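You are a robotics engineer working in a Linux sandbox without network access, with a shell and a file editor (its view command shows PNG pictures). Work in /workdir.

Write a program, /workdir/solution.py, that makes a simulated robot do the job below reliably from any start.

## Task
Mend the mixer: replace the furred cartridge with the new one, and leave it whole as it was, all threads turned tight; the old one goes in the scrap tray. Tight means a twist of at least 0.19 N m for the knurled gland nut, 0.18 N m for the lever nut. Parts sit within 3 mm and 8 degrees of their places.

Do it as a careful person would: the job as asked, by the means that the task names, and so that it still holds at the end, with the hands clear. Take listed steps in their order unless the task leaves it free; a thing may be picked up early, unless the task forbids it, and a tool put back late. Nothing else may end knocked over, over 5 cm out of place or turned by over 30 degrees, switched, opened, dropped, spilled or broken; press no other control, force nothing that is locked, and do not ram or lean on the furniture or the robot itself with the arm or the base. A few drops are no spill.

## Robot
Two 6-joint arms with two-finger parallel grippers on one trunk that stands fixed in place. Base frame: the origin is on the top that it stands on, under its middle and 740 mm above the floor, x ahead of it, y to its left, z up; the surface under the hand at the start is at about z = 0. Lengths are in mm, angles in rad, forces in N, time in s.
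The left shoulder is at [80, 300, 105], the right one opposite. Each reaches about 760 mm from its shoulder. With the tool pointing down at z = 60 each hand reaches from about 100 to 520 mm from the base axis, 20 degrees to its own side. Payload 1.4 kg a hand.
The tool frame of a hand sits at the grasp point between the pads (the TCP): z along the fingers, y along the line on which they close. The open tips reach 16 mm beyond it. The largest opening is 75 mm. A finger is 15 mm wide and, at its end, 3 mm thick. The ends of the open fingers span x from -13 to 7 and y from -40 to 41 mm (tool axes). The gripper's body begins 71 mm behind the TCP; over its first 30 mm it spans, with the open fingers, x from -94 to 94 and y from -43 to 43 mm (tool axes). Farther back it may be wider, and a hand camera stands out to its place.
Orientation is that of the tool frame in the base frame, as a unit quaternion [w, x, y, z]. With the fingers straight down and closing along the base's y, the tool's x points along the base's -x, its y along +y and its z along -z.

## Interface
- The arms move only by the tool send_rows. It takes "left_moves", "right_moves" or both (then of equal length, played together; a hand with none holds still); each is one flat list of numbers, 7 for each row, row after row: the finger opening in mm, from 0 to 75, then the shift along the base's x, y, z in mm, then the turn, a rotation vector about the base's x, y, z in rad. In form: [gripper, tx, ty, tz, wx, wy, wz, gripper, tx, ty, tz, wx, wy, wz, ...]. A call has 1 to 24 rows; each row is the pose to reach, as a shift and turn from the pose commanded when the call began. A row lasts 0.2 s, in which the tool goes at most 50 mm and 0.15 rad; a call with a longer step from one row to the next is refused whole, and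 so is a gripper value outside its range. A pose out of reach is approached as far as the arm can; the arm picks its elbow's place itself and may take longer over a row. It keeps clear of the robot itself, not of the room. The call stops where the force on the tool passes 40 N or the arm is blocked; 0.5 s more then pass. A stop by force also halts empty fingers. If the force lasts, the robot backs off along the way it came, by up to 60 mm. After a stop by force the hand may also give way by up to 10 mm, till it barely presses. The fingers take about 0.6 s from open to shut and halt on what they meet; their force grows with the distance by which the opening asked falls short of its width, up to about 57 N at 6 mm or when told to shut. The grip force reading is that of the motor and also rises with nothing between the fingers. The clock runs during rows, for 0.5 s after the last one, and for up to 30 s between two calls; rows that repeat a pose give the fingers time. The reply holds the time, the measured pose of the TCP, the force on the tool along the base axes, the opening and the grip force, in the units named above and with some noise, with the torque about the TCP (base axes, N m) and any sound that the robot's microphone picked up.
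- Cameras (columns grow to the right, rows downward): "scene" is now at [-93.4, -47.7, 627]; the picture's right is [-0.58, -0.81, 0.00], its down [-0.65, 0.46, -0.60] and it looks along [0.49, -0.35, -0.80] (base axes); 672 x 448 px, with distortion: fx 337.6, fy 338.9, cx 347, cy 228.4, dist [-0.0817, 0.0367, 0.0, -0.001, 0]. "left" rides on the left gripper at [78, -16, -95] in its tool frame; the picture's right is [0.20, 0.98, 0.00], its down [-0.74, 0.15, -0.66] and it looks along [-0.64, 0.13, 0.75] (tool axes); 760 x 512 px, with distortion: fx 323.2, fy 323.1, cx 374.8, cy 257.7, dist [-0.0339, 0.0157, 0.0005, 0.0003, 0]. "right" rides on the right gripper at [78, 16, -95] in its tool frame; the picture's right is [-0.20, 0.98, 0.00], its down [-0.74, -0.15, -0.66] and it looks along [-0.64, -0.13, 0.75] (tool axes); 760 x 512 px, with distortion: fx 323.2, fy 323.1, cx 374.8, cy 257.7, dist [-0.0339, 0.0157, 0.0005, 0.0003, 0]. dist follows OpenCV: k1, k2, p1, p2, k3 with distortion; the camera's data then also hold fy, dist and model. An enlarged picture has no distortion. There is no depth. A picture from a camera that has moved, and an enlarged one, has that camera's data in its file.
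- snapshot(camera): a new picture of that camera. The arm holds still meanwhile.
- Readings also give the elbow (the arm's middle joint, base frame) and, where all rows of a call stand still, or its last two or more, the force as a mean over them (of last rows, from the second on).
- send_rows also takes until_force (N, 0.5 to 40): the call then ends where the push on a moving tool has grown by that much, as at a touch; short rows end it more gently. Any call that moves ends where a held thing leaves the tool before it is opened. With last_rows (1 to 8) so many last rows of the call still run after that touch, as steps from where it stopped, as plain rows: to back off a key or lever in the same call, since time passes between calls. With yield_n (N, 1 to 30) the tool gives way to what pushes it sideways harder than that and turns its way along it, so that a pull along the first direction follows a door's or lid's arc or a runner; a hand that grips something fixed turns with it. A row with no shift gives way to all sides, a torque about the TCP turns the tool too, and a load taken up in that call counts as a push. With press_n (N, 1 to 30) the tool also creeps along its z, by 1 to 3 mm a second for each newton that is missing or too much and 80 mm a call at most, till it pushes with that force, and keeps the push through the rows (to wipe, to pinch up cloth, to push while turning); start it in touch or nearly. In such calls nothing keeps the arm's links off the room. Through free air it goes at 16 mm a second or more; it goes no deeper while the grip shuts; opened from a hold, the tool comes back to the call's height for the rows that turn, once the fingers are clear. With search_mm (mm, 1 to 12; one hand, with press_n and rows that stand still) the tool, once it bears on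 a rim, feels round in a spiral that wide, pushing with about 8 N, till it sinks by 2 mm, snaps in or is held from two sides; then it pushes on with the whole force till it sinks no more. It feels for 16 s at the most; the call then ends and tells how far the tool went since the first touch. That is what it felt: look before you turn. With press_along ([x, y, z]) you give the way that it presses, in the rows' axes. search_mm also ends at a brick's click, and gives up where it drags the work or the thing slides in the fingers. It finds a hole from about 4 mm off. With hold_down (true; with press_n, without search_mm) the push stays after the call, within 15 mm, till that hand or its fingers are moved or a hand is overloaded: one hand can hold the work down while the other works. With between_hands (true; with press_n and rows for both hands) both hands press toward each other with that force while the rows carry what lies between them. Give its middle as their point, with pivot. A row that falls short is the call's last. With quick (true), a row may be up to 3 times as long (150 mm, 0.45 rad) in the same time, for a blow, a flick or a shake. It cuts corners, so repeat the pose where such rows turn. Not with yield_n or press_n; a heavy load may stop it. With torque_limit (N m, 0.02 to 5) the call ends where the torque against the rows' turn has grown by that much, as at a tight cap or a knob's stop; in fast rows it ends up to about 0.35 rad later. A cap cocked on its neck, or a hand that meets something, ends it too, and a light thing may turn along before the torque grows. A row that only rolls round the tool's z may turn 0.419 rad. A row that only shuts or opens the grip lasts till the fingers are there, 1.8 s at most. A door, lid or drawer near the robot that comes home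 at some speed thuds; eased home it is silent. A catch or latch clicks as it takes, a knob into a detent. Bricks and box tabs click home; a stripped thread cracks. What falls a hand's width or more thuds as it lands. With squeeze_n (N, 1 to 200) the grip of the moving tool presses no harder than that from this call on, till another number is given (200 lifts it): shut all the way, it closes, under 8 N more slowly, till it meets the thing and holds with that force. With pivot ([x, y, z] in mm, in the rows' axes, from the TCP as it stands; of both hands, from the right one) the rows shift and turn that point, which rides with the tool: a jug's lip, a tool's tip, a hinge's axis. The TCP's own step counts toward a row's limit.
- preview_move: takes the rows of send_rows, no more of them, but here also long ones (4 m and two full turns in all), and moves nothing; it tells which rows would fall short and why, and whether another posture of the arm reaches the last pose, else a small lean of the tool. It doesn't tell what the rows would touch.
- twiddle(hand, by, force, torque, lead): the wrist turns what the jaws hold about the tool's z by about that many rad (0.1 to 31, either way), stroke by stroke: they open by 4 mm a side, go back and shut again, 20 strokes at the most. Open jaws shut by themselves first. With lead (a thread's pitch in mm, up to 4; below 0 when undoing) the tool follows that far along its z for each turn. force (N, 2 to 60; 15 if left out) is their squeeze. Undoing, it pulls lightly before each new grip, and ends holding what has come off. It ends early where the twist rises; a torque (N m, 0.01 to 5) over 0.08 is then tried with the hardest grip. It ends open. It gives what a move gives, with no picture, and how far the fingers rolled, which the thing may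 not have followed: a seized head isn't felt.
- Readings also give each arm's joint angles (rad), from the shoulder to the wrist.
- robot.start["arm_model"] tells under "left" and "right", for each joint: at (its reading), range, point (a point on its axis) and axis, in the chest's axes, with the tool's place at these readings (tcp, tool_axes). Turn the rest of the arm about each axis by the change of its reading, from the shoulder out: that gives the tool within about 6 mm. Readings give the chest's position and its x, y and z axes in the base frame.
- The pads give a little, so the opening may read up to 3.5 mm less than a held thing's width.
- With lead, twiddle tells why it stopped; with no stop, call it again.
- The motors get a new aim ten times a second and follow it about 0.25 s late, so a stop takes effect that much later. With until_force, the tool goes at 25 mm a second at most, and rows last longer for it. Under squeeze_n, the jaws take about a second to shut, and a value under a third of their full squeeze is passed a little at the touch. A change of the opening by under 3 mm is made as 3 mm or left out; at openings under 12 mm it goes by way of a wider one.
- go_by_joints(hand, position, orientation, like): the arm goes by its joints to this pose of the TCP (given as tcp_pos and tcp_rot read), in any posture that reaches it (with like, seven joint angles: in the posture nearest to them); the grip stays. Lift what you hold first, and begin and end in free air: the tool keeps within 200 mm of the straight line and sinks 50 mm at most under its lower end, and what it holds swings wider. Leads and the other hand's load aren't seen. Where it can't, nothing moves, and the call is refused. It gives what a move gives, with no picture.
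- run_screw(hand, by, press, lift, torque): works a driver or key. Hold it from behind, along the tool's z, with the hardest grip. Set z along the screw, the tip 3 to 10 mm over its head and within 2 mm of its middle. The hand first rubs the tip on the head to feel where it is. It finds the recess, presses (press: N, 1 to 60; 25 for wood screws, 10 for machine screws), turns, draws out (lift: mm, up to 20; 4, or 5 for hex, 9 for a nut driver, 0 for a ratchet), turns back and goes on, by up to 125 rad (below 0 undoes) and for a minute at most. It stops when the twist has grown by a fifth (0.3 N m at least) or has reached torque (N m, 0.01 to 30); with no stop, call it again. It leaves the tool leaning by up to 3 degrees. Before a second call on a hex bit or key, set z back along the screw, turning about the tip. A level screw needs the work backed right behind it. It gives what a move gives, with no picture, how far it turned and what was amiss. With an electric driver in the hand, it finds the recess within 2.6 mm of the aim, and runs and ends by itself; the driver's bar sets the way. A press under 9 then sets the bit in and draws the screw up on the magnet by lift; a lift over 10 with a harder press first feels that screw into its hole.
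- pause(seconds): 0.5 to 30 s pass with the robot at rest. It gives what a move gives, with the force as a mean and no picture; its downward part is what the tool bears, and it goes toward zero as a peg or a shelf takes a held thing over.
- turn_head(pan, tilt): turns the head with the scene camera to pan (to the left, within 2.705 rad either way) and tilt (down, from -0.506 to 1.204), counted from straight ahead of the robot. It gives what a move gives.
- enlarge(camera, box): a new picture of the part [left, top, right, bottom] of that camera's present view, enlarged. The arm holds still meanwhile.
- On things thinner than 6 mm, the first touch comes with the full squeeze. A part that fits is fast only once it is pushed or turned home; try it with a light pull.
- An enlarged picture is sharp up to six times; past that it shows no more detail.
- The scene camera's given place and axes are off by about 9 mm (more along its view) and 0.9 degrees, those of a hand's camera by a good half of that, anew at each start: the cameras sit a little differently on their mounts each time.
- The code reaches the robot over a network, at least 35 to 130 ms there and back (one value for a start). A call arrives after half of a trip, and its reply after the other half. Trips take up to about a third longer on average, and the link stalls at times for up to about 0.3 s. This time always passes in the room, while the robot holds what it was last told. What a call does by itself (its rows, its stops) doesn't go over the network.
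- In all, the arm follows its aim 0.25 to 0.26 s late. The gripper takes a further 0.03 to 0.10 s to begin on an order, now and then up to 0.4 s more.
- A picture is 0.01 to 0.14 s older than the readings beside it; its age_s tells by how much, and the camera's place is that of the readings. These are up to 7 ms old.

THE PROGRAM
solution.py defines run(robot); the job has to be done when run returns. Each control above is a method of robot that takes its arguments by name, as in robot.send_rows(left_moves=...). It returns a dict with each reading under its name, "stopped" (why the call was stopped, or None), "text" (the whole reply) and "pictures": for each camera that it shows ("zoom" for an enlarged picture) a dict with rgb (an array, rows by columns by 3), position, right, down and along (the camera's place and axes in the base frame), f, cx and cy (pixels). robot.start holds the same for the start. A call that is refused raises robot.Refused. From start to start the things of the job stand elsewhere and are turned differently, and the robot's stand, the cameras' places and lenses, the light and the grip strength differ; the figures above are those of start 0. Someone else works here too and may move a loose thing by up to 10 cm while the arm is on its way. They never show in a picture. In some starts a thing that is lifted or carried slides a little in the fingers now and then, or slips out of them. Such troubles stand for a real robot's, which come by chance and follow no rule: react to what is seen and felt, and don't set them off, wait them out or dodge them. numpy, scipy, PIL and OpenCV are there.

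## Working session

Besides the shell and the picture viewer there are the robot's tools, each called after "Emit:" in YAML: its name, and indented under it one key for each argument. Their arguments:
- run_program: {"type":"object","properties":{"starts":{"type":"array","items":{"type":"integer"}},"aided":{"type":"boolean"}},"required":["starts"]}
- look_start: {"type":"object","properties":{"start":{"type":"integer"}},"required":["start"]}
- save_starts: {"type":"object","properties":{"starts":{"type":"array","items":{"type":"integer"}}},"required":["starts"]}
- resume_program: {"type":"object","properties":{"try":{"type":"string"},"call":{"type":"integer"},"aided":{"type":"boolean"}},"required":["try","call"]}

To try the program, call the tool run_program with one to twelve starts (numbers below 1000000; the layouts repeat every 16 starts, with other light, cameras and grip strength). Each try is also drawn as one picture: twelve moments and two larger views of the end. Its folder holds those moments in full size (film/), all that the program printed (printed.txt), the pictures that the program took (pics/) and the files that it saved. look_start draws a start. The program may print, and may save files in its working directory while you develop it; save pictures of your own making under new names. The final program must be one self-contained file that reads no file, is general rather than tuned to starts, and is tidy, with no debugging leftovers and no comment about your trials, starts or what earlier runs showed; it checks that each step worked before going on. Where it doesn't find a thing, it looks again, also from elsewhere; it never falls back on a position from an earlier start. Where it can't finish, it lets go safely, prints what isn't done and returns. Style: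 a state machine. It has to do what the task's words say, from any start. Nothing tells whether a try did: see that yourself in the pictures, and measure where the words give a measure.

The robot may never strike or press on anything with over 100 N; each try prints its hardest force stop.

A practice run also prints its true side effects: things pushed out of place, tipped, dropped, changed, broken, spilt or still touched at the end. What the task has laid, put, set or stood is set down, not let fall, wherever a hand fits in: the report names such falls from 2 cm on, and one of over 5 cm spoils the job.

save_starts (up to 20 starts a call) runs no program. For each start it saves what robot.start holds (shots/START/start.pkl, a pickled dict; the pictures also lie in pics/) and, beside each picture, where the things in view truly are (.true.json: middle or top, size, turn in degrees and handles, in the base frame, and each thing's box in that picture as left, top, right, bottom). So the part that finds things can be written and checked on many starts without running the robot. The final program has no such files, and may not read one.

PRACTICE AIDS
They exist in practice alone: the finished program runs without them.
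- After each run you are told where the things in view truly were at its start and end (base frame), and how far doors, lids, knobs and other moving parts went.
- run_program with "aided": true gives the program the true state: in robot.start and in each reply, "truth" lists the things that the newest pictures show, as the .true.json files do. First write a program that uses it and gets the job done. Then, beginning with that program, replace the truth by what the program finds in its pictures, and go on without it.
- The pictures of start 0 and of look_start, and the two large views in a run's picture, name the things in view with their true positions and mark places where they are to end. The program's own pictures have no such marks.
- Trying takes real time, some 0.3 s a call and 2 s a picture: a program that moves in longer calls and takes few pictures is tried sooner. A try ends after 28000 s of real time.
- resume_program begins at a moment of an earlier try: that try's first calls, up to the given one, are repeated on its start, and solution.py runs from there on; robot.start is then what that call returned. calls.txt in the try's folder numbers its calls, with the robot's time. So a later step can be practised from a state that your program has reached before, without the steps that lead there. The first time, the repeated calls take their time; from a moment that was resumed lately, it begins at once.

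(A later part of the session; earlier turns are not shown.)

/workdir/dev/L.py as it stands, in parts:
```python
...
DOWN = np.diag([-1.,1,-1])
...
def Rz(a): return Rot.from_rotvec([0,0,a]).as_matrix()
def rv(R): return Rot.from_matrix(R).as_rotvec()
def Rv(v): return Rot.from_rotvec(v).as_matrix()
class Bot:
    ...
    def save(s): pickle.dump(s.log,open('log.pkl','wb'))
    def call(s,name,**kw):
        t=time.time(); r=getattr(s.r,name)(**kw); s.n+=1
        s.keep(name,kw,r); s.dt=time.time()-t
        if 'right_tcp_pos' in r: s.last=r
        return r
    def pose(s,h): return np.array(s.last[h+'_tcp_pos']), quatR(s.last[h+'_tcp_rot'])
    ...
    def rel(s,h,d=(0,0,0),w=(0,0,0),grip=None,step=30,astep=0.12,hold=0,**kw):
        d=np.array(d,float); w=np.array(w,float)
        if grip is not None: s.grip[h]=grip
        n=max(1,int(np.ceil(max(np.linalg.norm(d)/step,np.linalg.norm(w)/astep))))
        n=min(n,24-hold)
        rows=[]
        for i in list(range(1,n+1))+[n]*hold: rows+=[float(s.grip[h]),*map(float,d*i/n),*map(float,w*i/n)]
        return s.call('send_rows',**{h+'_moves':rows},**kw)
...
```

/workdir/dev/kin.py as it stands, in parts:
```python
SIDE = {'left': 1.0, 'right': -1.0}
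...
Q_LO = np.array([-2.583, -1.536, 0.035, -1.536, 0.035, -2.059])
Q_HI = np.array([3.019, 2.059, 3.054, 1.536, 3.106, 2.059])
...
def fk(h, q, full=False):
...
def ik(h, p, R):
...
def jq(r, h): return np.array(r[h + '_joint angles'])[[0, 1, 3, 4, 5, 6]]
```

```bash
cd /workdir; cat > dev/lib1.py <<'EOF'
def Rq(R):
    x,y,z,w=Rot.from_matrix(R).as_quat(); return [float(w),float(x),float(y),float(z)]
class Bot1(Bot):
    def __init__(s,robot):
        super().__init__(robot); s.qc={h:jq(s.last,h) for h in SIDE}
    def setq(s,h,q):
        p,R=fk(h,q)
        r=s.call('go_by_joints',hand=h,position=list(map(float,p)),orientation=Rq(R)); s.qc[h]=np.array(q); s.log[-1][3]['qc']=np.array(q); return r
    def rowsq(s,h,qs,grip=None,**kw):
        if grip is not None: s.grip[h]=grip
        p0,R0=fk(h,s.qc[h]); rows=[]
        for q in qs:
            p,R=fk(h,q); rows+=[float(s.grip[h]),*map(float,p-p0),*map(float,rv(R@R0.T))]
        r=s.call('send_rows',**{h+'_moves':rows},**kw); s.qc[h]=np.array(qs[-1]); s.log[-1][3]['qc']=np.array(qs[-1])
        if 'reach' in r['text'] or r['stopped']: print('!!',r['stopped'],[l for l in r['text'].split('\n') if 'reach' in l])
        return r
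    def goq(s,h,q,hold=0,**kw):
        q0=s.qc[h]; p0,R0=fk(h,q0); p1,R1=fk(h,q)
        n=int(np.ceil(max(1,np.linalg.norm(p1-p0)/30,np.linalg.norm(rv(R1@R0.T))/0.11,np.abs(q-q0).max()/0.11)))
        qs=[q0+(q-q0)*i/n for i in range(1,n+1)]+[q]*hold
        for k in range(0,len(qs),24): r=s.rowsq(h,qs[k:k+24],**kw)
        return r
    def qnow(s,h): return ik(h,*s.pose(h))
def okq(q,m=0.03): return q is not None and (q>Q_LO+m).all() and (q<Q_HI-m).all()
EOF
cat dev/lib0.py dev/kin.py dev/lib1.py > dev/L.py; cp dev/L.py solution.py; cat >> solution.py <<'EOF'
def run(robot):
    b=Bot1(robot); h='right'
    az=np.arctan2(220,190)
    b.rel(h,(-30,0,30))
    q0=ik(h,np.array([270,-170,150.]),Rz(0.6)@DOWN)
    r=b.setq(h,q0); print(r['text']); print((jq(b.last,h)-q0)*1000)
    q0=ik(h,np.array([200,-140,165.]),Rz(az)@Rv([0,-0.2,0])@DOWN); print(q0)
    b.goq(h,q0)
    for j in range(6):
        for d in (0.06,0.05,0.04,0.03,0.02,0.01,0,-0.06,-0.04,-0.03,-0.02,0):
            q=q0.copy(); q[j]+=d
            r=b.goq(h,q); print(j,d,((jq(b.last,h)-q0)*1000).round(0),r[h+'_force'],r[h+'_wrist_torque'])
            if d in (0.06,0.02,-0.06,-0.02): b.call('snapshot',camera=h)
    rng=np.random.default_rng(0); n=0
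    while n<40:
        roll=rng.uniform(-1.7,1.7)
        R=Rz(az+roll)@Rv([rng.uniform(-.15,.15),rng.uniform(-0.35,0.1),0])@DOWN
        p=np.array([250,-80,0])+Rz(az+roll)@np.array([rng.uniform(-70,20),rng.uniform(-50,50),rng.uniform(165,200)])
        q=ik(h,p,R)
        if not okq(q): continue
        if min(fk(h,b.qc[h]+(q-b.qc[h])*t)[0][2] for t in np.linspace(0,1,11))<160: continue
        b.goq(h,q); print(n,((jq(b.last,h)-q)*1000).round(0)); b.call('snapshot',camera=h); n+=1
    b.save()
EOF
```

```text
(no output)
```

Emit:
run_program:
  starts: [0]

```text
start 0: the program ran to its end; ended at 195 s after 180 calls; force stops 0; side effects: none; picture: runs/004_start0/film.png
truly, at the start (base frame, mm): new cartridge middle [136.0, -95.0, 45.0], turned -165.0 degrees; chrome sleeve middle [250.0, -80.0, 69.0], turned -90.0 degrees; mixer lever middle [222.0, -80.0, 108.0], turned -90.0 degrees; lever nut middle [250.0, -80.0, 124.0], turned -90.0 degrees; scrap tray top [318.0, -307.0, 4.0], turned 112.0 degrees; scrap tray middle [318.0, -307.0, 13.0], turned 112.0 degrees; leaflet middle [544.0, -32.0, 133.0], turned -84.0 degrees
truly, at the end (base frame, mm): new cartridge middle [136.0, -95.0, 45.0], turned -165.0 degrees; chrome sleeve middle [250.0, -80.0, 69.0], turned -90.0 degrees; mixer lever middle [222.0, -80.0, 108.0], turned -90.0 degrees; lever nut middle [250.0, -80.0, 124.0], turned -90.0 degrees; scrap tray top [318.0, -307.0, 4.0], turned 112.0 degrees; scrap tray middle [318.0, -307.0, 13.0], turned 112.0 degrees; leaflet middle [544.0, -32.0, 133.0], turned -84.0 degrees
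.03, 0.03]
4 -0.03 [ -2.  -5.  -4. -10. -45.  -1.] [1.2, 0.5, 1.0] [0.01, -0.01, 0.0]
4 -0.02 [ -2.  -5.  -4. -10. -38.  -3.] [0.0, 1.2, 1.6] [0.04, 0.02, 0.0]
4 0 [ -0.  -5.  -4. -10. -18.  -1.] [0.7, 0.7, 1.6] [0.03, 0.01, 0.03]
5 0.06 [  1.  -5.  -4. -10. -11.  39.] [0.0, 0.0, -0.2] [0.05, 0.01, 0.05]
5 0.05 [ -0.  -5.  -4. -10. -11.  51.] [1.0, 0.3, 1.5] [0.06, 0.03, -0.01]
5 0.04 [ -0.  -5.  -4. -10. -11.  50.] [1.3, 0.0, 0.7] [0.06, 0.01, -0.03]
5 0.03 [ 3. -5. -4. -8. -8. 44.] [-0.3, 0.0, -0.3] [0.06, 0.04, -0.03]
5 0.02 [ 1. -5. -4. -8. -8. 34.] [-1.0, 0.1, 0.4] [0.05, 0.03, -0.04]
5 0.01 [-0. -5. -4. -8. -8. 22.] [0.0, -0.8, 0.3] [0.04, -0.01, -0.06]
5 0 [-0. -5. -4. -8. -8. 11.] [0.0, -0.1, 0.5] [0.07, 0.02, -0.06]
5 -0.06 [ -2.  -5.  -4.  -8.  -8. -36.] [0.1, 0.4, -0.2] [0.08, 0.01, -0.06]
5 -0.04 [  1.  -5.  -4.  -8.  -6. -50.] [0.2, -1.4, 1.5] [0.06, 0.0, 0.04]
5 -0.03 [ -2.  -5.  -4.  -8.  -8. -48.] [-0.4, 0.0, 0.2] [0.03, -0.02, 0.01]
5 -0.02 [ -2.  -5.  -4.  -8.  -8. -34.] [-0.2, -0.8, 0.2] [0.05, 0.0, 0.0]
5 0 [ -0.  -5.  -4.  -8.  -8. -20.] [0.2, -0.5, 0.7] [0.05, 0.0, 0.07]
0 [ -2.   9.  24. -14.  21.  40.]
1 [ -5. -17.  24. -20.  15. -15.]
2 [  5.  11. -18.  -3. -19.  40.]
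3 [ -5.  -8.  15.  15. -13. -26.]
4 [  6. -11.  17.  14.  22.  40.]
5 [  5. -25.  36. -27. -15. -23.]
6 [ -5.  16. -13.   9.  -8. -42.]
7 [ 10.  14.  -9. -11. -14.  33.]
8 [ -7.  15. -15.  22. -19.  24.]
9 [ -4.   4.  17. -12.  18. -39.]
10 [  7. -21.  26. -17.  27.  44.]
11 [ 11. -13. -16.  13.  18. -31.]
12 [ -8. -18.  19. -11. -21. -44.]
13 [  3.  13. -11. -11.  18.  42.]
14 [ -6.  15. -12. -13. -19. -41.]
15 [ -7.  15.  -9.  10. -16.  35.]
16 [ 11. -14.  24.  11. -11. -38.]
17 [ -9. -15.  19. -13. -18.  40.]
18 [ -3. -22.  28. -18.  30. -36.]
19 [  9.  15. -20.  30.  22.  -3.]
20 [  8. -18.  22. -12. -10. -38.]
21 [ -6.  15. -17.   7. -28. -41.]
22 [ -5. -18.  15. -11.  12.  38.]
23 [  9. -16.  23.  10.  20. -36.]
24 [  8.  17. -11.   9.  23.  45.]
25 [ -5.  12. -10. -12. -17. -38.]
26 [  4.  11. -11.  13. -11.  40.]
27 [ -7. -17.  27.   6.   5. -43.]
28 [  8.  12. -11. -14.  14.  43.]
29 [ -6. -13.  17.  12. -11. -45.]
30 [  6.  20. -13.  10.  16.  43.]
31 [ 10. -15.  23. -24.   8.  48.]
32 [  6.  23. -20.  13. -12. -42.]
33 [ -9.   9. -14.  15. -12.  17.]
34 [  5. -16.  24. -20.  16.  38.]
35 [  7. -12. -16.  14.  30. -31.]
36 [  9. -18. -12.  -6. -16. -34.]
37 [ -6.  16. -14.  -6.  14.  37.]
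38 [  3. -17.  23. -10. -15. -41.]
39 [ -9.  12. -11.  11.  14.  15.]
```

```bash
cd /workdir; sed -n 9,100p runs/004_start0/printed.txt | cut -c1-160; ls runs/004_start0/pics | head -12; tail -3 runs/004_start0/calls.txt
```

```text
left_elbow: [189.9, 298.8, 345.1]
right_tcp_pos: [269.5, -168.7, 151.5]
right_tcp_rot: [-0.009, -0.285, 0.959, 0.003]
right_force: [1.5, 1.1, 1.6]
right_wrist_torque: [0.01, 0.02, -0.07]
right_gripper_width: 75.0
right_gripper_force: 0.0
right_joint angles: [0.557, 0.091, 0.0, 1.628, 1.438, 1.56, -0.021]
right_elbow: [97.0, -277.3, 368.1]
chest position: [0.0, -0.1, 104.9]
chest axes: [[1.0, 0.0, 0.0], [0.0, 1.0, 0.0], [0.0, 0.0, 1.0]]
head pan, tilt: [-0.621, 0.923]
[ -4.22  16.43 -20.94  19.91 -10.8   17.78]
[ 0.85 -0.23  1.85  1.32  1.57 -0.01]
0 0.06 [52.  9. -5.  2. -6. -6.] [2.5, 1.6, 2.8] [0.0, 0.08, 0.01]
0 0.05 [52.  9. -5.  2. -6. -6.] [1.4, 1.3, 3.3] [-0.02, 0.07, 0.02]
0 0.04 [47.  9. -5.  2. -6. -6.] [1.5, 1.1, 1.5] [-0.04, 0.06, 0.07]
0 0.03 [35.  9. -5.  2. -8. -8.] [-0.5, 1.5, 1.5] [0.01, 0.03, 0.0]
0 0.02 [29.  7. -5.  2. -6. -6.] [1.1, 1.7, 1.7] [0.02, 0.04, -0.01]
0 0.01 [17.  7. -4.  2. -6. -6.] [1.5, 1.6, 1.6] [-0.01, 0.04, 0.08]
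0 0 [-0.  7. -4.  2. -8. -8.] [-0.3, 1.7, -0.7] [0.01, 0.02, 0.01]
0 -0.06 [-54.   7.  -2.   2.  -6.  -8.] [0.6, 1.2, 1.3] [0.05, 0.09, -0.03]
0 -0.04 [-47.   7.  -2.   2.  -6.  -8.] [1.6, 0.4, 0.4] [0.02, 0.05, 0.03]
0 -0.03 [-37.   7.  -2.   2.  -6.  -8.] [2.5, 0.9, 0.7] [-0.02, 0.04, 0.0]
0 -0.02 [-26.   7.  -4.   2.  -6.  -8.] [2.2, 0.5, -0.7] [0.04, 0.02, 0.03]
0 0 [-4.  7. -4.  2. -6. -6.] [1.8, 0.3, 0.3] [0.01, 0.0, 0.07]
1 0.06 [-4. 44. -2.  2. -8. -8.] [-0.6, 0.2, 0.3] [0.02, 0.07, 0.02]
1 0.05 [-4. 46. -2.  2. -6. -8.] [2.1, 0.0, 0.6] [0.02, 0.06, 0.04]
1 0.04 [-4. 46. -2.  2. -6. -8.] [0.9, -0.3, 0.5] [-0.01, 0.04, 0.03]
1 0.03 [-4. 42. -2.  2. -6. -8.] [1.2, 0.0, 0.3] [0.03, -0.01, 0.01]
1 0.02 [-4. 37. -2.  2. -6. -6.] [1.4, 1.0, 0.6] [0.02, 0.01, 0.03]
1 0.01 [-4. 27. -2.  2. -6. -6.] [2.1, 0.8, 1.2] [0.01, 0.03, 0.0]
1 0 [-2. 18. -2.  2. -6. -6.] [2.3, 0.8, 0.3] [0.01, 0.06, 0.02]
1 -0.06 [ -4. -49.  -4.   2.  -4.  -6.] [0.3, 0.7, 1.6] [0.01, -0.01, 0.04]
1 -0.04 [ -4. -50.  -4.   2.  -6.  -6.] [0.3, 0.0, 0.4] [-0.02, 0.03, 0.01]
1 -0.03 [ -4. -43.  -2.   2.  -6.  -6.] [0.6, -0.9, 1.0] [-0.03, 0.0, 0.0]
1 -0.02 [ -4. -36.  -2.   2.  -6.  -6.] [-1.2, -1.2, 0.6] [-0.01, 0.05, 0.0]
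1 0 [ -2. -19.  -2.   2.  -6.  -6.] [1.0, -0.6, 1.0] [0.0, 0.02, 0.0]
2 0.06 [-0. -7. 43.  2. -6. -6.] [-0.1, -1.0, 1.5] [0.01, 0.04, 0.02]
2 0.05 [-0. -7. 49.  2. -6. -4.] [0.2, -2.2, -0.3] [0.0, 0.08, 0.05]
2 0.04 [ 1. -7. 49.  2. -6. -4.] [-1.2, -2.4, -0.8] [0.01, 0.02, 0.06]
2 0.03 [ 1. -7. 47.  2. -6. -3.] [-1.2, -1.3, -2.4] [-0.01, 0.03, 0.07]
2 0.02 [ 1. -5. 45.  2. -6. -3.] [-0.1, -2.1, -1.7] [-0.02, 0.04, 0.03]
2 0.01 [ 1. -5. 31.  2. -6. -3.] [-0.9, -2.2, -3.1] [0.03, 0.02, 0.04]
2 0 [ 1. -5. 21.  2. -6. -1.] [-0.5, -3.2, -1.6] [-0.01, 0.01, 0.02]
2 -0.06 [ -0.  -5. -39.   2.  -6.  -3.] [-1.2, -1.3, -1.8] [0.0, 0.05, 0.01]
2 -0.04 [  1.  -5. -40.   2.  -4.  -3.] [0.9, -0.7, 0.5] [0.0, 0.08, 0.01]
2 -0.03 [ -0.  -5. -40.   2.  -6.  -3.] [1.1, 0.6, 1.1] [0.0, -0.01, 0.02]
2 -0.02 [  1.  -5. -32.   2.  -6.  -3.] [0.7, 0.9, 3.5] [0.01, 0.0, 0.03]
2 0 [  1.  -5. -12.   2.  -6.  -3.] [0.8, 0.5, 1.3] [0.06, 0.0, 0.03]
3 0.06 [  1.  -5. -12.  37.  -6.  -3.] [1.4, 0.5, 1.5] [0.04, 0.0, 0.07]
3 0.05 [  3.  -5. -11.  44.  -6.  -3.] [1.1, -0.6, 0.5] [0.06, 0.03, 0.01]
3 0.04 [ 3. -5. -9. 44. -6. -1.] [0.3, -1.1, 1.8] [0.01, 0.06, 0.05]
3 0.03 [ 3. -5. -9. 39. -6. -1.] [1.4, -0.3, 1.4] [0.0, -0.01, 0.0]
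3 0.02 [ 1. -5. -9. 32. -4. -1.] [0.9, 0.1, 2.8] [-0.01, 0.01, 0.02]
3 0.01 [ 3. -5. -9. 27. -4. -3.] [0.5, -1.0, 1.1] [-0.02, 0.04, 0.03]
3 0 [ 3. -5. -9. 14. -4. -1.] [0.4, -1.2, 0.5] [0.01, 0.04, 0.07]
3 -0.06 [  1.  -5.  -9. -34.  -4.  -1.] [0.7, 0.3, 0.9] [-0.05, 0.06, 0.03]
3 -0.04 [  1.  -5.  -9. -48.  -4.  -1.] [0.4, 1.3, 1.4] [0.02, -0.02, 0.03]
3 -0.03 [ -0.  -5.  -7. -45.  -6.  -1.] [-0.1, 1.0, 2.6] [0.02, -0.02, 0.0]
3 -0.02 [  1.  -5.  -7. -34.  -6.  -1.] [0.8, 0.5, 1.9] [0.06, 0.0, 0.01]
3 0 [  1.  -5.  -7. -13.  -6.  -1.] [0.4, 0.5, 0.2] [0.04, -0.03, 0.0]
4 0.06 [ 1. -5. -7. -8. 37. -1.] [-1.3, 1.1, 0.9] [0.06, 0.03, 0.04]
4 0.05 [ 1. -5. -7. -8. 46. -1.] [-0.2, 0.9, 1.1] [0.06, 0.0, -0.05]
4 0.04 [-0. -5. -5. -8. 44. -1.] [0.6, 0.4, 1.2] [0.02, -0.03, -0.02]
4 0.03 [-0. -5. -5. -8. 43. -1.] [0.4, -1.0, 1.1] [-0.01, -0.06, 0.0]
4 0.02 [ 1. -5. -5. -8. 32. -1.] [0.0, -0.7, -0.1] [-0.01, -0.03, 0.01]
4 0.01 [ -0.  -5.  -5. -10.  27.  -1.] [0.5, 0.5, 0.7] [-0.02, -0.02, 0.01]
4 0 [  1.  -5.  -5. -10.  18.  -1.] [0.2, 0.1, 0.3] [-0.02, -0.06, 0.03]
4 -0.06 [ -0.  -5.  -4. -10. -36.  -1.] [0.4, 0.9, 1.7] [-0.05, -0.06, 0.0]
4 -0.04 [ -2.  -5.  -4. -10. -46.  -1.] [0.0, 0.6, 1.2] [0.06, -0.03, 0.03]
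4 -0.03 [ -2.  -5.  -4. -10. -45.  -1.] [1.2, 0.5, 1.0] [0.01, -0.01, 0.0]
4 -0.02 [ -2.  -5.  -4. -10. -38.  -3.] [0.0, 1.2, 1.6] [0.04, 0.02, 0.0]
4 0 [ -0.  -5.  -4. -10. -18.  -1.] [0.7, 0.7, 1.6] [0.03, 0.01, 0.03]
5 0.06 [  1.  -5.  -4. -10. -11.  39.] [0.0, 0.0, -0.2] [0.05, 0.01, 0.05]
5 0.05 [ -0.  -5.  -4. -10. -11.  51.] [1.0, 0.3, 1.5] [0.06, 0.03, -0.01]
5 0.04 [ -0.  -5.  -4. -10. -11.  50.] [1.3, 0.0, 0.7] [0.06, 0.01, -0.03]
5 0.03 [ 3. -5. -4. -8. -8. 44.] [-0.3, 0.0, -0.3] [0.06, 0.04, -0.03]
5 0.02 [ 1. -5. -4. -8. -8. 34.] [-1.0, 0.1, 0.4] [0.05, 0.03, -0.04]
5 0.01 [-0. -5. -4. -8. -8. 22.] [0.0, -0.8, 0.3] [0.04, -0.01, -0.06]
5 0 [-0. -5. -4. -8. -8. 11.] [0.0, -0.1, 0.5] [0.07, 0.02, -0.06]
5 -0.06 [ -2.  -5.  -4.  -8.  -8. -36.] [0.1, 0.4, -0.2] [0.08, 0.01, -0.06]
5 -0.04 [  1.  -5.  -4.  -8.  -6. -50.] [0.2, -1.4, 1.5] [0.06, 0.0, 0.04]
5 -0.03 [ -2.  -5.  -4.  -8.  -8. -48.] [-0.4, 0.0, 0.2] [0.03, -0.02, 0.01]
5 -0.02 [ -2.  -5.  -4.  -8.  -8. -34.] [-0.2, -0.8, 0.2] [0.05, 0.0, 0.0]
5 0 [ -0.  -5.  -4.  -8.  -8. -20.] [0.2, -0.5, 0.7] [0.05, 0.0, 0.07]
0 [ -2.   9.  24. -14.  21.  40.]
1 [ -5. -17.  24. -20.  15. -15.]
2 [  5.  11. -18.  -3. -19.  40.]
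3 [ -5.  -8.  15.  15. -13. -26.]
4 [  6. -11.  17.  14.  22.  40.]
5 [  5. -25.  36. -27. -15. -23.]
000_left.json
000_left.png
000_right.json
000_right.png
000_scene.json
000_scene.png
005_right.json
005_right.png
011_right.json
011_right.png
016_right.json
016_right.png
178 191.7 s snapshot
179 194.6 s send_rows
180 194.7 s snapshot
```

```bash
cd /workdir; cat > dev/mont.py <<'EOF'
import cv2,numpy as np,sys,glob
def mont(files,out,cols=3,w=500,label=True):
    ims=[]
    for f in files:
        im=cv2.imread(f) if isinstance(f,str) else f
        im=cv2.resize(im,(w,int(w*512/760)),interpolation=cv2.INTER_AREA)
        if label and isinstance(f,str): cv2.putText(im,f.split('/')[-1][:-4],(4,16),0,0.55,(0,255,255),1,cv2.LINE_AA)
        ims.append(im)
    while len(ims)%cols: ims.append(ims[0]*0)
    cv2.imwrite(out,np.vstack([np.hstack(ims[i:i+cols]) for i in range(0,len(ims),cols)]))
if __name__=='__main__':
    mont(sys.argv[4:],sys.argv[1],int(sys.argv[2]),int(sys.argv[3]))
EOF
python3 dev/mont.py pics/m.png 4 380 $(ls runs/004_start0/pics/*_right.png | tail -16)
```

```text
(no output)
```

View /workdir/pics/m.png

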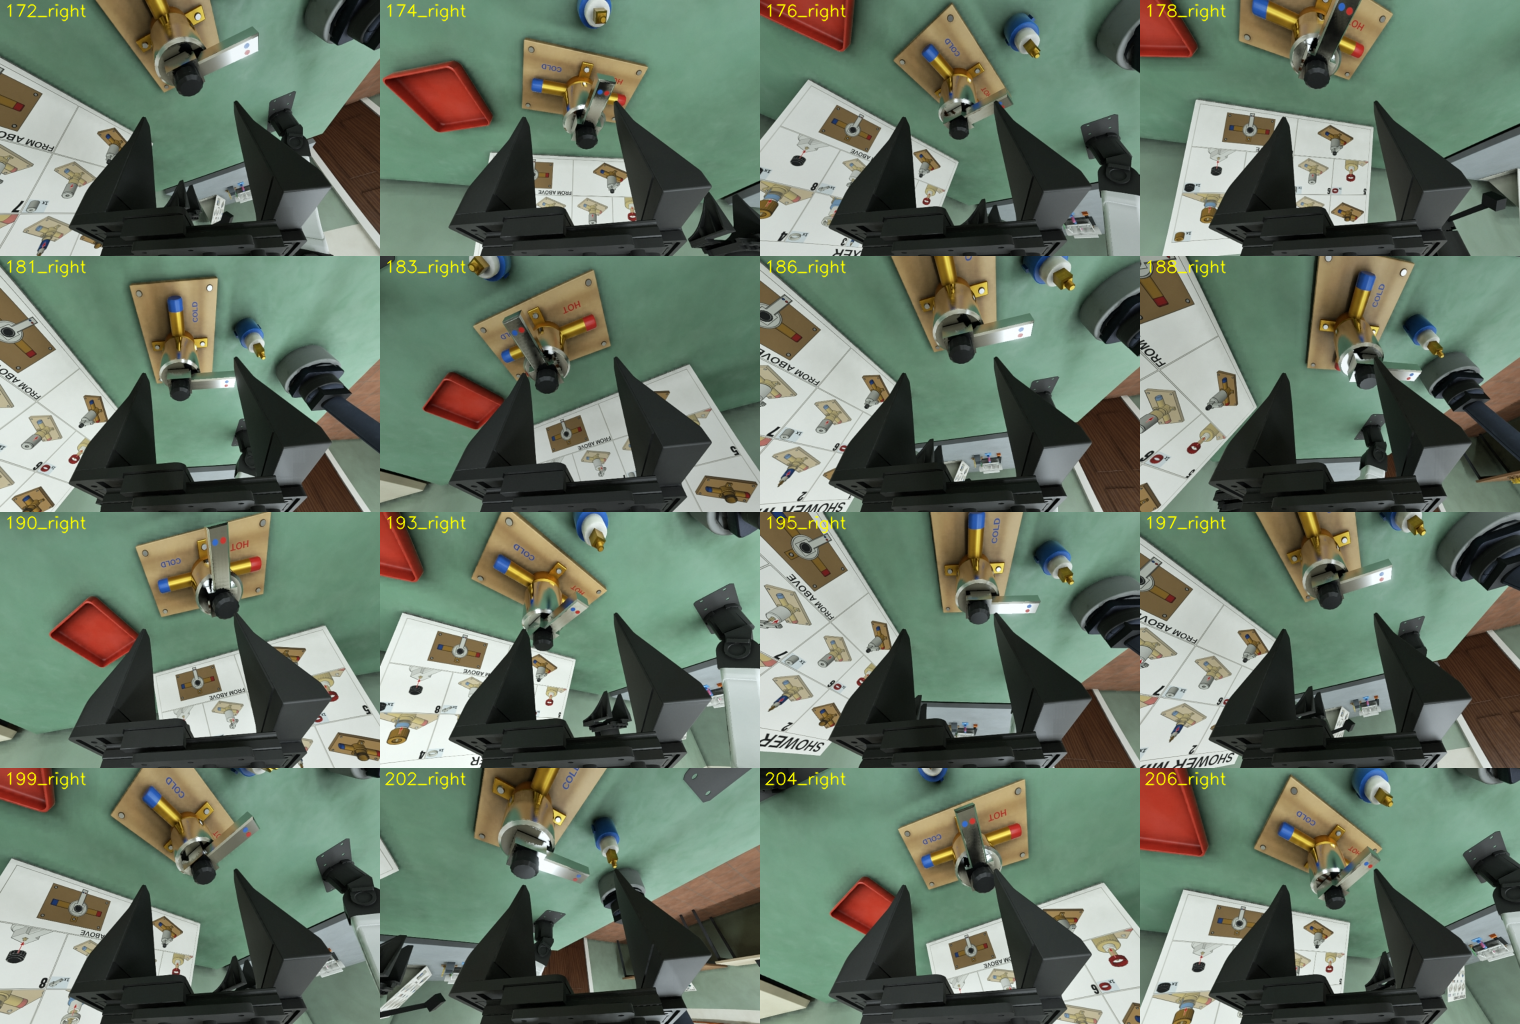

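```bash
cd /workdir; cat > dev/cam.py <<'EOF'
import cv2, json
class Cam:
    """A pinhole camera with lens distortion; R's columns are right, down and along."""
    def __init__(s, pic, p=None, R=None):
        s.pic = pic
        s.p = np.array(pic['position'], float) if p is None else p
        if R is None:
            u, _, v = np.linalg.svd(np.array([pic['right'], pic['down'], pic['along']], float).T)
            R = u @ v
        s.R = R
        s.f = np.array([pic['f'], pic.get('fy', pic['f'])], float)
        s.c = np.array([pic['cx'], pic['cy']], float)
        s.k = np.array(pic.get('dist', np.zeros(5)), float)
        s.rgb = pic.get('rgb')
    def at(s, p, R): return Cam(s.pic, p, R)
    def px(s, X):
        return s.local_px((np.asarray(X, float) - s.p) @ s.R)
    def local_px(s, Y):
        z = np.maximum(Y[..., 2], 1.0)
        x, y = Y[..., 0] / z, Y[..., 1] / z
        r2 = np.minimum(x * x + y * y, 4.0)
        k1, k2, p1, p2, k3 = s.k
        g = 1 + r2 * (k1 + r2 * (k2 + r2 * k3))
        return np.stack([x * g + 2 * p1 * x * y + p2 * (r2 + 2 * x * x), y * g + p1 * (r2 + 2 * y * y) + 2 * p2 * x * y], -1) * s.f + s.c
    def ray(s, uv):
        uv = np.asarray(uv, float)
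        n = (uv - s.c) / s.f
        one = np.ones(n.shape[:-1] + (1,))
        for _ in range(8):
            n = n - (s.local_px(np.concatenate([n, one], -1) * 100) - uv) / s.f
        d = np.concatenate([n, one], -1) @ s.R.T
        return d / np.linalg.norm(d, axis=-1, keepdims=True)
    def on_plane(s, uv, z):
        d = s.ray(uv)
        return s.p + d * ((z - s.p[2]) / d[..., 2:])
def load(f):
    d = json.load(open(f[:-4] + '.json')); d['rgb'] = cv2.imread(f)[..., ::-1].copy(); return Cam(d)
EOF
cat dev/lib0.py dev/kin.py dev/lib1.py dev/cam.py > dev/L.py; python3 - <<'EOF'
import sys; sys.path.insert(0,'dev')
from L import *
c=load('runs/002_start0/pics/006_zoom.png')
print(c.on_plane([(118,217),(437,45),(549,200),(209,404)],12)-[250,-80,0])
print(c.on_plane([(142,221),(429,64),(519,194),(219,375)],14)-[250,-80,0])
print(c.on_plane([(364,260)],16)-[250,-80,0])
print(c.on_plane([(278,93)],132)-[250,-80,0])
c=load('runs/003_start0/pics/040_right.png')
print(c.px([[250,-80,132],[250,-80,12]]))
p,R=np.array([251.2,-78.3,158.7]),Rz(np.radians(49))@DOWN
print(c.px([p+R@[-3,37.5,16],p+R@[-3,-37.5,16],p]))
print(c.on_plane([(241,121),(499,153),(415,235)],14)-[250,-80,0])
EOF
```

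```text
[[  69.07   82.77   12.  ]
 [  66.35 -107.14   12.  ]
 [ -54.07 -105.99   12.  ]
 [ -50.3    84.52   12.  ]]
[[ 58.25  73.31  14.  ]
 [ 56.36 -96.54  14.  ]
 [-42.83 -94.57  14.  ]
 [-40.97  74.64  14.  ]]
[[-29.58 -10.24  16.  ]]
[[  5.4   -8.78 132.  ]]
[[373.84 209.36]
 [375.34 119.95]]
[[465.68 218.46]
 [293.69 246.21]
 [374.84 251.53]]
[[ 59.1  -77.65  14.  ]
 [-39.09  89.95  14.  ]
 [ 59.36  91.74  14.  ]]
```

```bash
cd /workdir; python3 - <<'EOF'
import sys; sys.path.insert(0,'dev')
from L import *
import glob
# colour statistics in scene pictures
for i in range(16):
    c=load(f'shots/{i}/pics/000_scene.png')
    t=json.load(open(f'shots/{i}/pics/000_scene.true.json'))['things']
    sl=[x for x in t if x['name']=='chrome sleeve'][0]; o=np.array(sl['centre'][:2]+[0.]); Rm=Rz(np.radians(sl['yaw']+90))
    im=c.rgb.astype(float)
    def col(P):
        uv=c.px(o+np.array(P)@Rm.T).round().astype(int); x=np.median(im[uv[:,1],uv[:,0]],0); return x
    g=col([[-110,y,0] for y in range(-50,140,10)]); b=col([[x,y,12] for x in(-35,-25,30) for y in(-70,-60,60,70)])
    f=lambda x:np.log(x[[0,2]]/x[1])
    hs=[]
    for h in('left','right'):
        im2=load(f'shots/{i}/pics/000_{h}.png').rgb.reshape(-1,3).astype(float); m=(im2[:,1]>im2[:,0]*1.12)&(im2[:,1]>50)
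        hs+=[np.median(im2[m],0)]
    print(i,g,f(g),b,f(b)-f(g),'|',hs[0],f(hs[0]),hs[1],f(hs[1]))
im=cv2.imread('runs/004_start0/pics/174_right.png')[60:270,270:560]
cv2.imwrite('pics/a.png',cv2.resize(im,None,fx=4,fy=4,interpolation=cv2.INTER_CUBIC))
EOF
```

```text
0 [102. 136. 116.] [-0.29 -0.16] [145.5 114.   81. ] [ 0.53 -0.18] | [ 96. 124. 101.] [-0.26 -0.21] [ 94. 129. 106.] [-0.32 -0.2 ]
1 [124. 149. 123.] [-0.18 -0.19] [163.  122.5  82. ] [ 0.47 -0.21] | [115. 142. 116.] [-0.21 -0.2 ] [125. 159. 134.] [-0.24 -0.17]
2 [142. 173. 135.] [-0.2  -0.25] [194.5 143.   89.5] [ 0.51 -0.22] | [nan nan nan] [nan nan] [144. 175. 139.] [-0.19 -0.23]
3 [159. 187. 154.] [-0.16 -0.19] [199.5 151.5  99. ] [ 0.44 -0.23] | [135. 157. 123.] [-0.15 -0.24] [134. 169. 139.] [-0.23 -0.2 ]
4 [109. 138. 116.] [-0.24 -0.17] [142.  111.   77.5] [ 0.48 -0.19] | [ 91. 117.  98.] [-0.25 -0.18] [106. 135. 113.] [-0.24 -0.18]
5 [123. 156. 145.] [-0.24 -0.07] [167.  127.   95.5] [ 0.51 -0.21] | [115. 145. 128.] [-0.23 -0.12] [124. 152. 133.] [-0.2  -0.13]
6 [154. 179. 153.] [-0.15 -0.16] [196.5 150.5  97.5] [ 0.42 -0.28] | [120. 142. 122.] [-0.17 -0.15] [131. 158. 136.] [-0.19 -0.15]
7 [128. 165. 140.] [-0.25 -0.16] [164.5 127.   86. ] [ 0.51 -0.23] | [133. 166. 142.] [-0.22 -0.16] [156. 193. 167.] [-0.21 -0.14]
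8 [114. 144. 127.] [-0.23 -0.13] [154.  129.   96.5] [ 0.41 -0.16] | [134. 160. 135.] [-0.18 -0.17] [145. 179. 163.] [-0.21 -0.09]
9 [155. 186. 160.] [-0.18 -0.15] [196. 156. 109.] [ 0.41 -0.21] | [142. 171. 145.] [-0.19 -0.16] [131. 158. 133.] [-0.19 -0.17]
10 [111. 143. 120.] [-0.25 -0.18] [134.  107.5  73.5] [ 0.47 -0.2 ] | [113. 142. 117.] [-0.23 -0.19] [ 98. 127. 102.] [-0.26 -0.22]
11 [120. 144. 115.] [-0.18 -0.22] [158.5 125.   85. ] [ 0.42 -0.16] | [132. 155. 123.] [-0.16 -0.23] [144. 180. 153.] [-0.22 -0.16]
12 [117. 148. 127.] [-0.24 -0.15] [165.5 133.5  93. ] [ 0.45 -0.21] | [107. 137. 116.] [-0.25 -0.17] [145. 181. 154.] [-0.22 -0.16]
13 [141. 170. 150.] [-0.19 -0.13] [170.  136.5  95.5] [ 0.41 -0.23] | [156. 191. 170.] [-0.2  -0.12] [137. 166. 145.] [-0.19 -0.14]
14 [134. 159. 124.] [-0.17 -0.25] [174.5 138.5  88.5] [ 0.4 -0.2] | [125. 153. 118.] [-0.2  -0.26] [131. 157. 122.] [-0.18 -0.25]
15 [138. 171. 140.] [-0.21 -0.2 ] [180.5 138.5  99.5] [ 0.48 -0.13] | [114. 145. 123.] [-0.24 -0.16] [122. 157. 135.] [-0.25 -0.15]
numpy/_core/fromnumeric.py:3860: RuntimeWarning: Mean of empty slice.
  return _methods._mean(a, axis=axis, dtype=dtype,
numpy/_core/_methods.py:136: RuntimeWarning: invalid value encountered in divide
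  ret = um.true_divide(
```

View /workdir/pics/a.png

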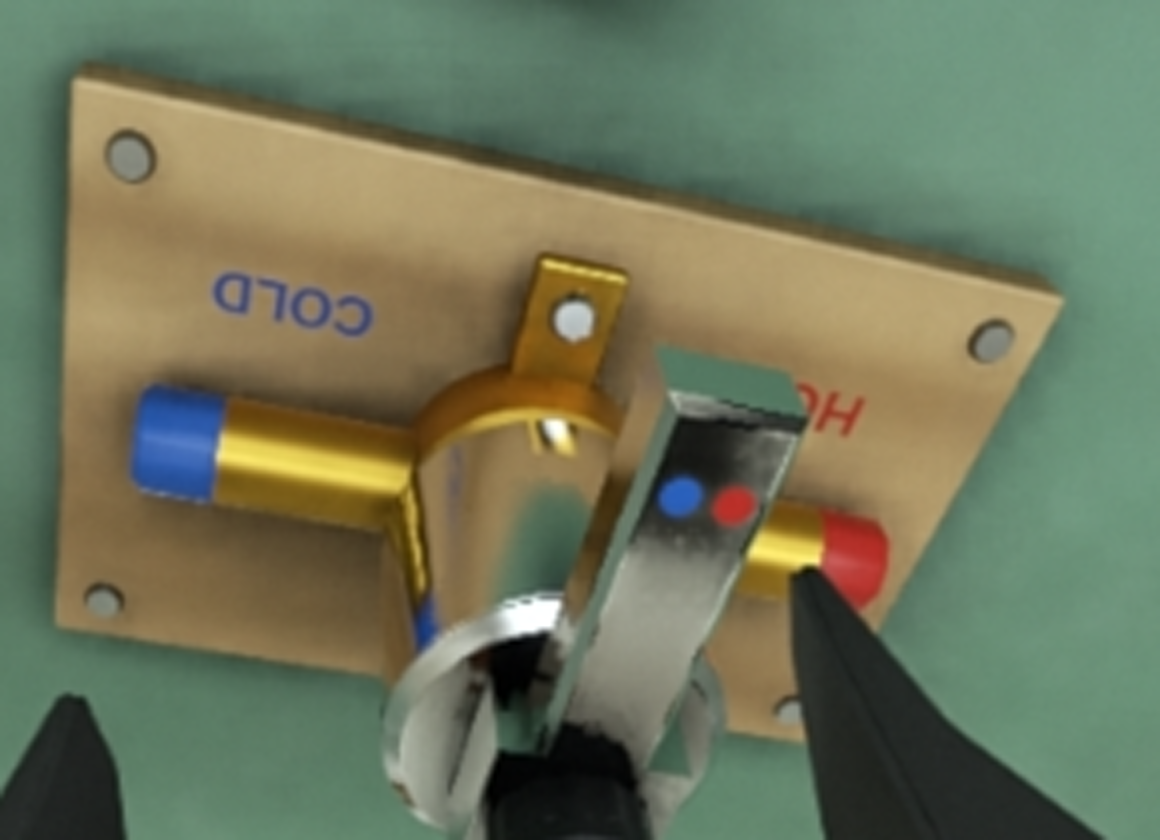

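```bash
cd /workdir; cat > dev/edge.py <<'EOF'
from scipy.ndimage import gaussian_filter1d
def ring(r, z, n=48, at=(0, 0)):
    a = np.arange(n) * 2 * np.pi / n
    return np.stack([at[0] + r * np.cos(a), at[1] + r * np.sin(a), np.full(n, float(z))], 1)
def drum(r, z0, z1, n=48, at=(0, 0)): return np.vstack([ring(r, z0, n, at), ring(r, z1, n, at)])
def box(xs, ys, zs): return np.array([[x, y, z] for x in xs for y in ys for z in zs], float)
def outline(project, V, gap):
    """Points on the outline of a convex solid, and the outward normals there in the picture."""
    uv = project(V)
    i = cv2.convexHull(uv.astype(np.float32), returnPoints=False).ravel()
    j = np.roll(i, -1)
    d = uv[j] - uv[i]
    ln = np.maximum(np.linalg.norm(d, axis=1), 1e-6)
    ends = np.cumsum(ln)
    s = (np.arange(0, min(ends[-1], 6000), gap) + gap / 2)
    s = s[s < ends[-1]]
    k = np.searchsorted(ends, s)
    t = (1 - (ends[k] - s) / ln[k])[:, None]
    X = V[i[k]] * (1 - t) + V[j[k]] * t
    step = (V[j[k]] - V[i[k]]); step *= 0.05 / np.maximum(np.linalg.norm(step, axis=1, keepdims=True), 1e-9)
    d = project(X + step) - project(X - step)
    n = np.stack([d[:, 1], -d[:, 0]], 1)
    return X, n / np.maximum(np.linalg.norm(n, axis=1, keepdims=True), 1e-12), np.stack([i[k], j[k]], 1), t
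def sample(img, uv):
    uv = uv.astype(np.float32)
    return cv2.remap(img, uv[..., 0], uv[..., 1], cv2.INTER_LINEAR, borderMode=cv2.BORDER_REPLICATE)
def find_edges(img, uv, n, reach, kind, soft=1.0):
    """Along each normal, the offset of the best step of the given kind, and whether there is one."""
    score, least, valid = kind
    m = int(2 * (reach + 3 * soft))
    t = np.arange(-m, m + 1) * 0.5
    C = sample(img, uv[:, None] + n[:, None] * t[None, :, None])
    D = -gaussian_filter1d(score(C), 2 * soft, axis=1, order=1, mode='nearest') * 6 * soft
    w = int(round(5 * soft))
    Cs = gaussian_filter1d(C, 1.5 * soft, axis=1, mode='nearest')
    ok = valid(np.roll(Cs, w, 1), np.roll(Cs, -w, 1))
    peak = (D >= np.roll(D, 1, 1)) & (D > np.roll(D, -1, 1)) & (D > least) & ok & (np.abs(t) <= reach)
    G = np.where(peak, np.minimum(D, 4 * least) * (1 - 0.6 * np.abs(t) / reach), 0)
    k = np.clip(G.argmax(1), 1, len(t) - 2)
    r = np.arange(len(k))
    a, b, c = D[r, k - 1], D[r, k], D[r, k + 1]
    off = t[k] + 0.25 * (a - c) / np.minimum(a - 2 * b + c, -1e-6)
    at = uv + n * off[:, None]
    inside = (at > 4).all(1) & (at < np.array(img.shape[1::-1]) - 5).all(1)
    return off, (G[r, k] > 0) & inside
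def balance(rgb):
    """The picture scaled so that the green mat has its usual colour."""
    im = rgb.astype(np.float32)
    s = im[::4, ::4].reshape(-1, 3)
    mat = s[(s[:, 1] > 1.1 * s[:, 0]) & (s[:, 1] > 1.02 * s[:, 2]) & (s[:, 1] > 60)]
    if len(mat) < 200: return im
    return im * (np.float32([120, 150, 127]) / np.median(mat, 0))
def is_mat(C): return (C[..., 1] > 1.06 * C[..., 0]) & (C[..., 1] > 0.98 * C[..., 2]) & (C[..., 1] > 30)
def is_wood(C): return (C[..., 0] > 1.04 * C[..., 1]) & (C[..., 0] < 1.55 * C[..., 1]) & (C[..., 2] < 0.86 * C[..., 1]) & (C[..., 0] > 40)
def is_grey(C): return (C[..., 2] > 0.78 * C[..., 1]) & (C[..., 0] < 1.2 * C[..., 1])
def is_red(C): return (C[..., 0] > 1.7 * C[..., 1]) & (C[..., 0] > 1.7 * C[..., 2]) & (C[..., 0] > 50) & (C[..., 2] > 0.6 * C[..., 1])
def is_blue(C): return (C[..., 2] > 1.25 * C[..., 1]) & (C[..., 2] > 1.5 * C[..., 0]) & (C[..., 2] > 45)
WOOD_ON_MAT = (lambda C: C[..., 0] - 0.8 * C[..., 1], 10, lambda a, b: is_wood(a) & is_mat(b))
SCREW_ON_WOOD = (lambda C: C[..., 2] - C[..., 0], 14, lambda a, b: is_grey(a) & is_wood(b))
RED = (lambda C: C[..., 0] - 1.3 * C[..., 1], 20, lambda a, b: is_red(a) & ~is_red(b) & (b[..., 1] > 50))
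BLUE = (lambda C: C[..., 2] - 0.7 * C[..., 0], 20, lambda a, b: is_blue(a) & ~is_blue(b) & (b[..., 1] > 50))
EOF
cat dev/lib0.py dev/kin.py dev/lib1.py dev/cam.py dev/edge.py > dev/L.py; cat > dev/ba0.py <<'EOF'
import sys; sys.path.insert(0,'dev')
from L import *
import glob
from scipy.optimize import least_squares
O=np.array([250,-80,0.])
names='hx hy th sr sz capr capz cap0 cap1'.split(); par=np.array([60,95,12,4,14,10,28,62,78.])
def solids(par):
    hx,hy,th,sr,sz,capr,capz,c0,c1=par
    S=[(box([-hx,hx],[-hy,hy],[0,th]),WOOD_ON_MAT,4)]
    for x in(-50,50):
        for y in(-85,85): S.append((drum(sr,th,sz,24,(x,y)),SCREW_ON_WOOD,1.5))
    for s,k in((1,RED),(-1,BLUE)):
        S.append((drum(capr,s*c0,s*c1,32)[:,[0,2,1]]+[0,0,capz],k,3))
    return S
def moved(c,x): return c.at(c.p+x[:3],Rv(x[3:])@c.R)
def measure(c,img,S,reach,which):
    M=[]
    for si in which:
        V,kind,gap=S[si]
        X,n,ij,t=outline(lambda X:c.px(X+O),V,gap); uv=c.px(X+O)
        off,ok=find_edges(img,uv,n,reach,kind)
        M.append((si,ij[ok],t[ok],n[ok],(uv+n*off[:,None])[ok]))
    return M
def resid(c,S,M): return np.concatenate([((c.px(S[si][0][ij[:,0]]*(1-t)+S[si][0][ij[:,1]]*t+O)-uv)*n).sum(1) for si,ij,t,n,uv in M])
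def fit(c,img,S,stages):
    for reach,which in stages:
        M=measure(c,img,S,reach,which)
        r=least_squares(lambda x:np.r_[resid(moved(c,x),S,M),x[:3]/10,x[3:]/0.05],np.zeros(6),loss='cauchy',f_scale=max(0.3,reach/8),x_scale=[1,1,1,.005,.005,.005])
        c=moved(c,r.x)
    return c,M
if __name__=='__main__':
    files=sorted(glob.glob('runs/004_start0/pics/*_right.png'))[1:]
    cams=[load(f) for f in files]; imgs=[balance(c.rgb) for c in cams]
    S=solids(par); A=range(7)
    out=[fit(c,im,S,[(30,[0]),(15,[0]),(6,[0]),(4,[0,1,2,3,4]),(2,[0,1,2,3,4])]) for c,im in zip(cams,imgs)]
    T=[o[0] for o in out]
    for reach in (8,5,3,2):
        S=solids(par); Ms=[measure(c,im,S,reach,A) for c,im in zip(T,imgs)]
        N=len(T)
        for it in range(4):
            H=np.zeros((6*N+len(par),)*2); g=np.zeros(6*N+len(par)); Sd=[solids(par+1e-3*e) for e in np.eye(len(par))]; S=solids(par); rs=[]
            for k,(c,M) in enumerate(zip(T,Ms)):
                r=resid(c,S,M); J=np.array([(resid(moved(c,1e-5*e),S,M)-r)/1e-5 for e in np.eye(6)]+[(resid(c,s,M)-r)/1e-3 for s in Sd]).T
                w=1/(1+(r/(reach/6))**2); idx=np.r_[6*k:6*k+6,6*N:6*N+len(par)]
                H[np.ix_(idx,idx)]+=J.T@(J*w[:,None]); g[idx]+=J.T@(w*r); rs.append(r)
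            d=-np.linalg.solve(H+1e-4*np.eye(len(g)),g); T=[moved(c,d[6*k:6*k+6]) for k,c in enumerate(T)]; par=par+d[6*N:]
        print(dict(zip(names,par.round(2))),np.median(np.abs(np.concatenate(rs))))
    for f,c,t,r in list(zip(files,cams,T,rs))[::3]:
        print(f[-13:],t.p-c.p,np.degrees(rv(t.R@c.R.T)),len(r),np.median(abs(r)).round(2))
    pickle.dump([(f,t.p,t.R) for f,t in zip(files,T)],open('dev/ba004.pkl','wb'))
EOF
time python3 dev/ba0.py
```

```text
{'hx': np.float64(60.44), 'hy': np.float64(95.56), 'th': np.float64(10.6), 'sr': np.float64(4.1), 'sz': np.float64(11.68), 'capr': np.float64(10.2), 'capz': np.float64(21.69), 'cap0': np.float64(62.98), 'cap1': np.float64(77.79)} 0.20955648962415718
{'hx': np.float64(60.45), 'hy': np.float64(95.57), 'th': np.float64(10.64), 'sr': np.float64(4.13), 'sz': np.float64(11.72), 'capr': np.float64(10.33), 'capz': np.float64(21.56), 'cap0': np.float64(62.68), 'cap1': np.float64(78.01)} 0.17677612917507193
{'hx': np.float64(60.48), 'hy': np.float64(95.61), 'th': np.float64(10.71), 'sr': np.float64(4.13), 'sz': np.float64(11.83), 'capr': np.float64(10.36), 'capz': np.float64(21.53), 'cap0': np.float64(62.57), 'cap1': np.float64(78.25)} 0.15741593000077533
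{'hx': np.float64(60.5), 'hy': np.float64(95.65), 'th': np.float64(10.79), 'sr': np.float64(4.12), 'sz': np.float64(11.97), 'capr': np.float64(10.38), 'capz': np.float64(21.59), 'cap0': np.float64(62.52), 'cap1': np.float64(78.38)} 0.13968687233450536
005_right.png [-1.3  -9.77  4.9 ] [-0.55  2.5   0.67] 163 0.16
020_right.png [ -1.6  -10.3    4.98] [-0.07  2.57  0.71] 156 0.14
034_right.png [ -2.31 -10.9    3.62] [-0.1   2.3   1.03] 155 0.11
047_right.png [ -1.5  -10.63   4.77] [-0.09  2.61  0.71] 151 0.13
059_right.png [-0.9  -9.73  5.31] [-0.08  2.49  0.65] 157 0.15
074_right.png [ -1.14 -10.18   5.1 ] [-0.35  2.49  0.82] 178 0.19
088_right.png [-1.15 -9.94  5.24] [-0.41  2.38  0.84] 174 0.2
101_right.png [-2.04 -9.69  5.23] [-0.23  2.49  0.77] 180 0.15
114_right.png [  4.38 -25.15   0.57] [2.69 3.39 1.3 ] 218 0.18
121_right.png [ -5.24 -10.62   2.22] [-1.02  2.39  0.86] 281 0.13
128_right.png [-3.92 -6.73  3.75] [-0.12  1.93  0.6 ] 225 0.2
135_right.png [-5.45 -9.39  1.82] [-0.78  2.    0.94] 272 0.14
142_right.png [-0.82 -4.3   6.7 ] [-0.57  3.24  0.62] 206 0.19
150_right.png [ 7.62 -6.89 -3.01] [-0.13  3.41  0.38] 186 0.16
157_right.png [ 8.42 -6.44 -3.43] [-0.35  3.11  0.38] 118 0.15
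164_right.png [-5.17 -6.64  3.88] [-0.19  2.83  0.56] 229 0.16
172_right.png [ -0.57 -10.3    0.57] [0.29 1.77 0.84] 125 0.05
178_right.png [ -2.33 -11.05   2.85] [-0.59  2.03  1.29] 226 0.18
186_right.png [23.05 -4.61  0.89] [-0.28  7.13  0.93] 126 0.06
193_right.png [ -1.81 -13.19   0.69] [-0.53  2.1   1.16] 249 0.14
199_right.png [-1.48 -8.04  2.91] [0.27 1.82 0.94] 164 0.1
206_right.png [ 0.09 -8.99  7.25] [-0.57  2.76  0.72] 169 0.26
real	0m9.980s
user	0m9.593s
sys	0m0.420s
```

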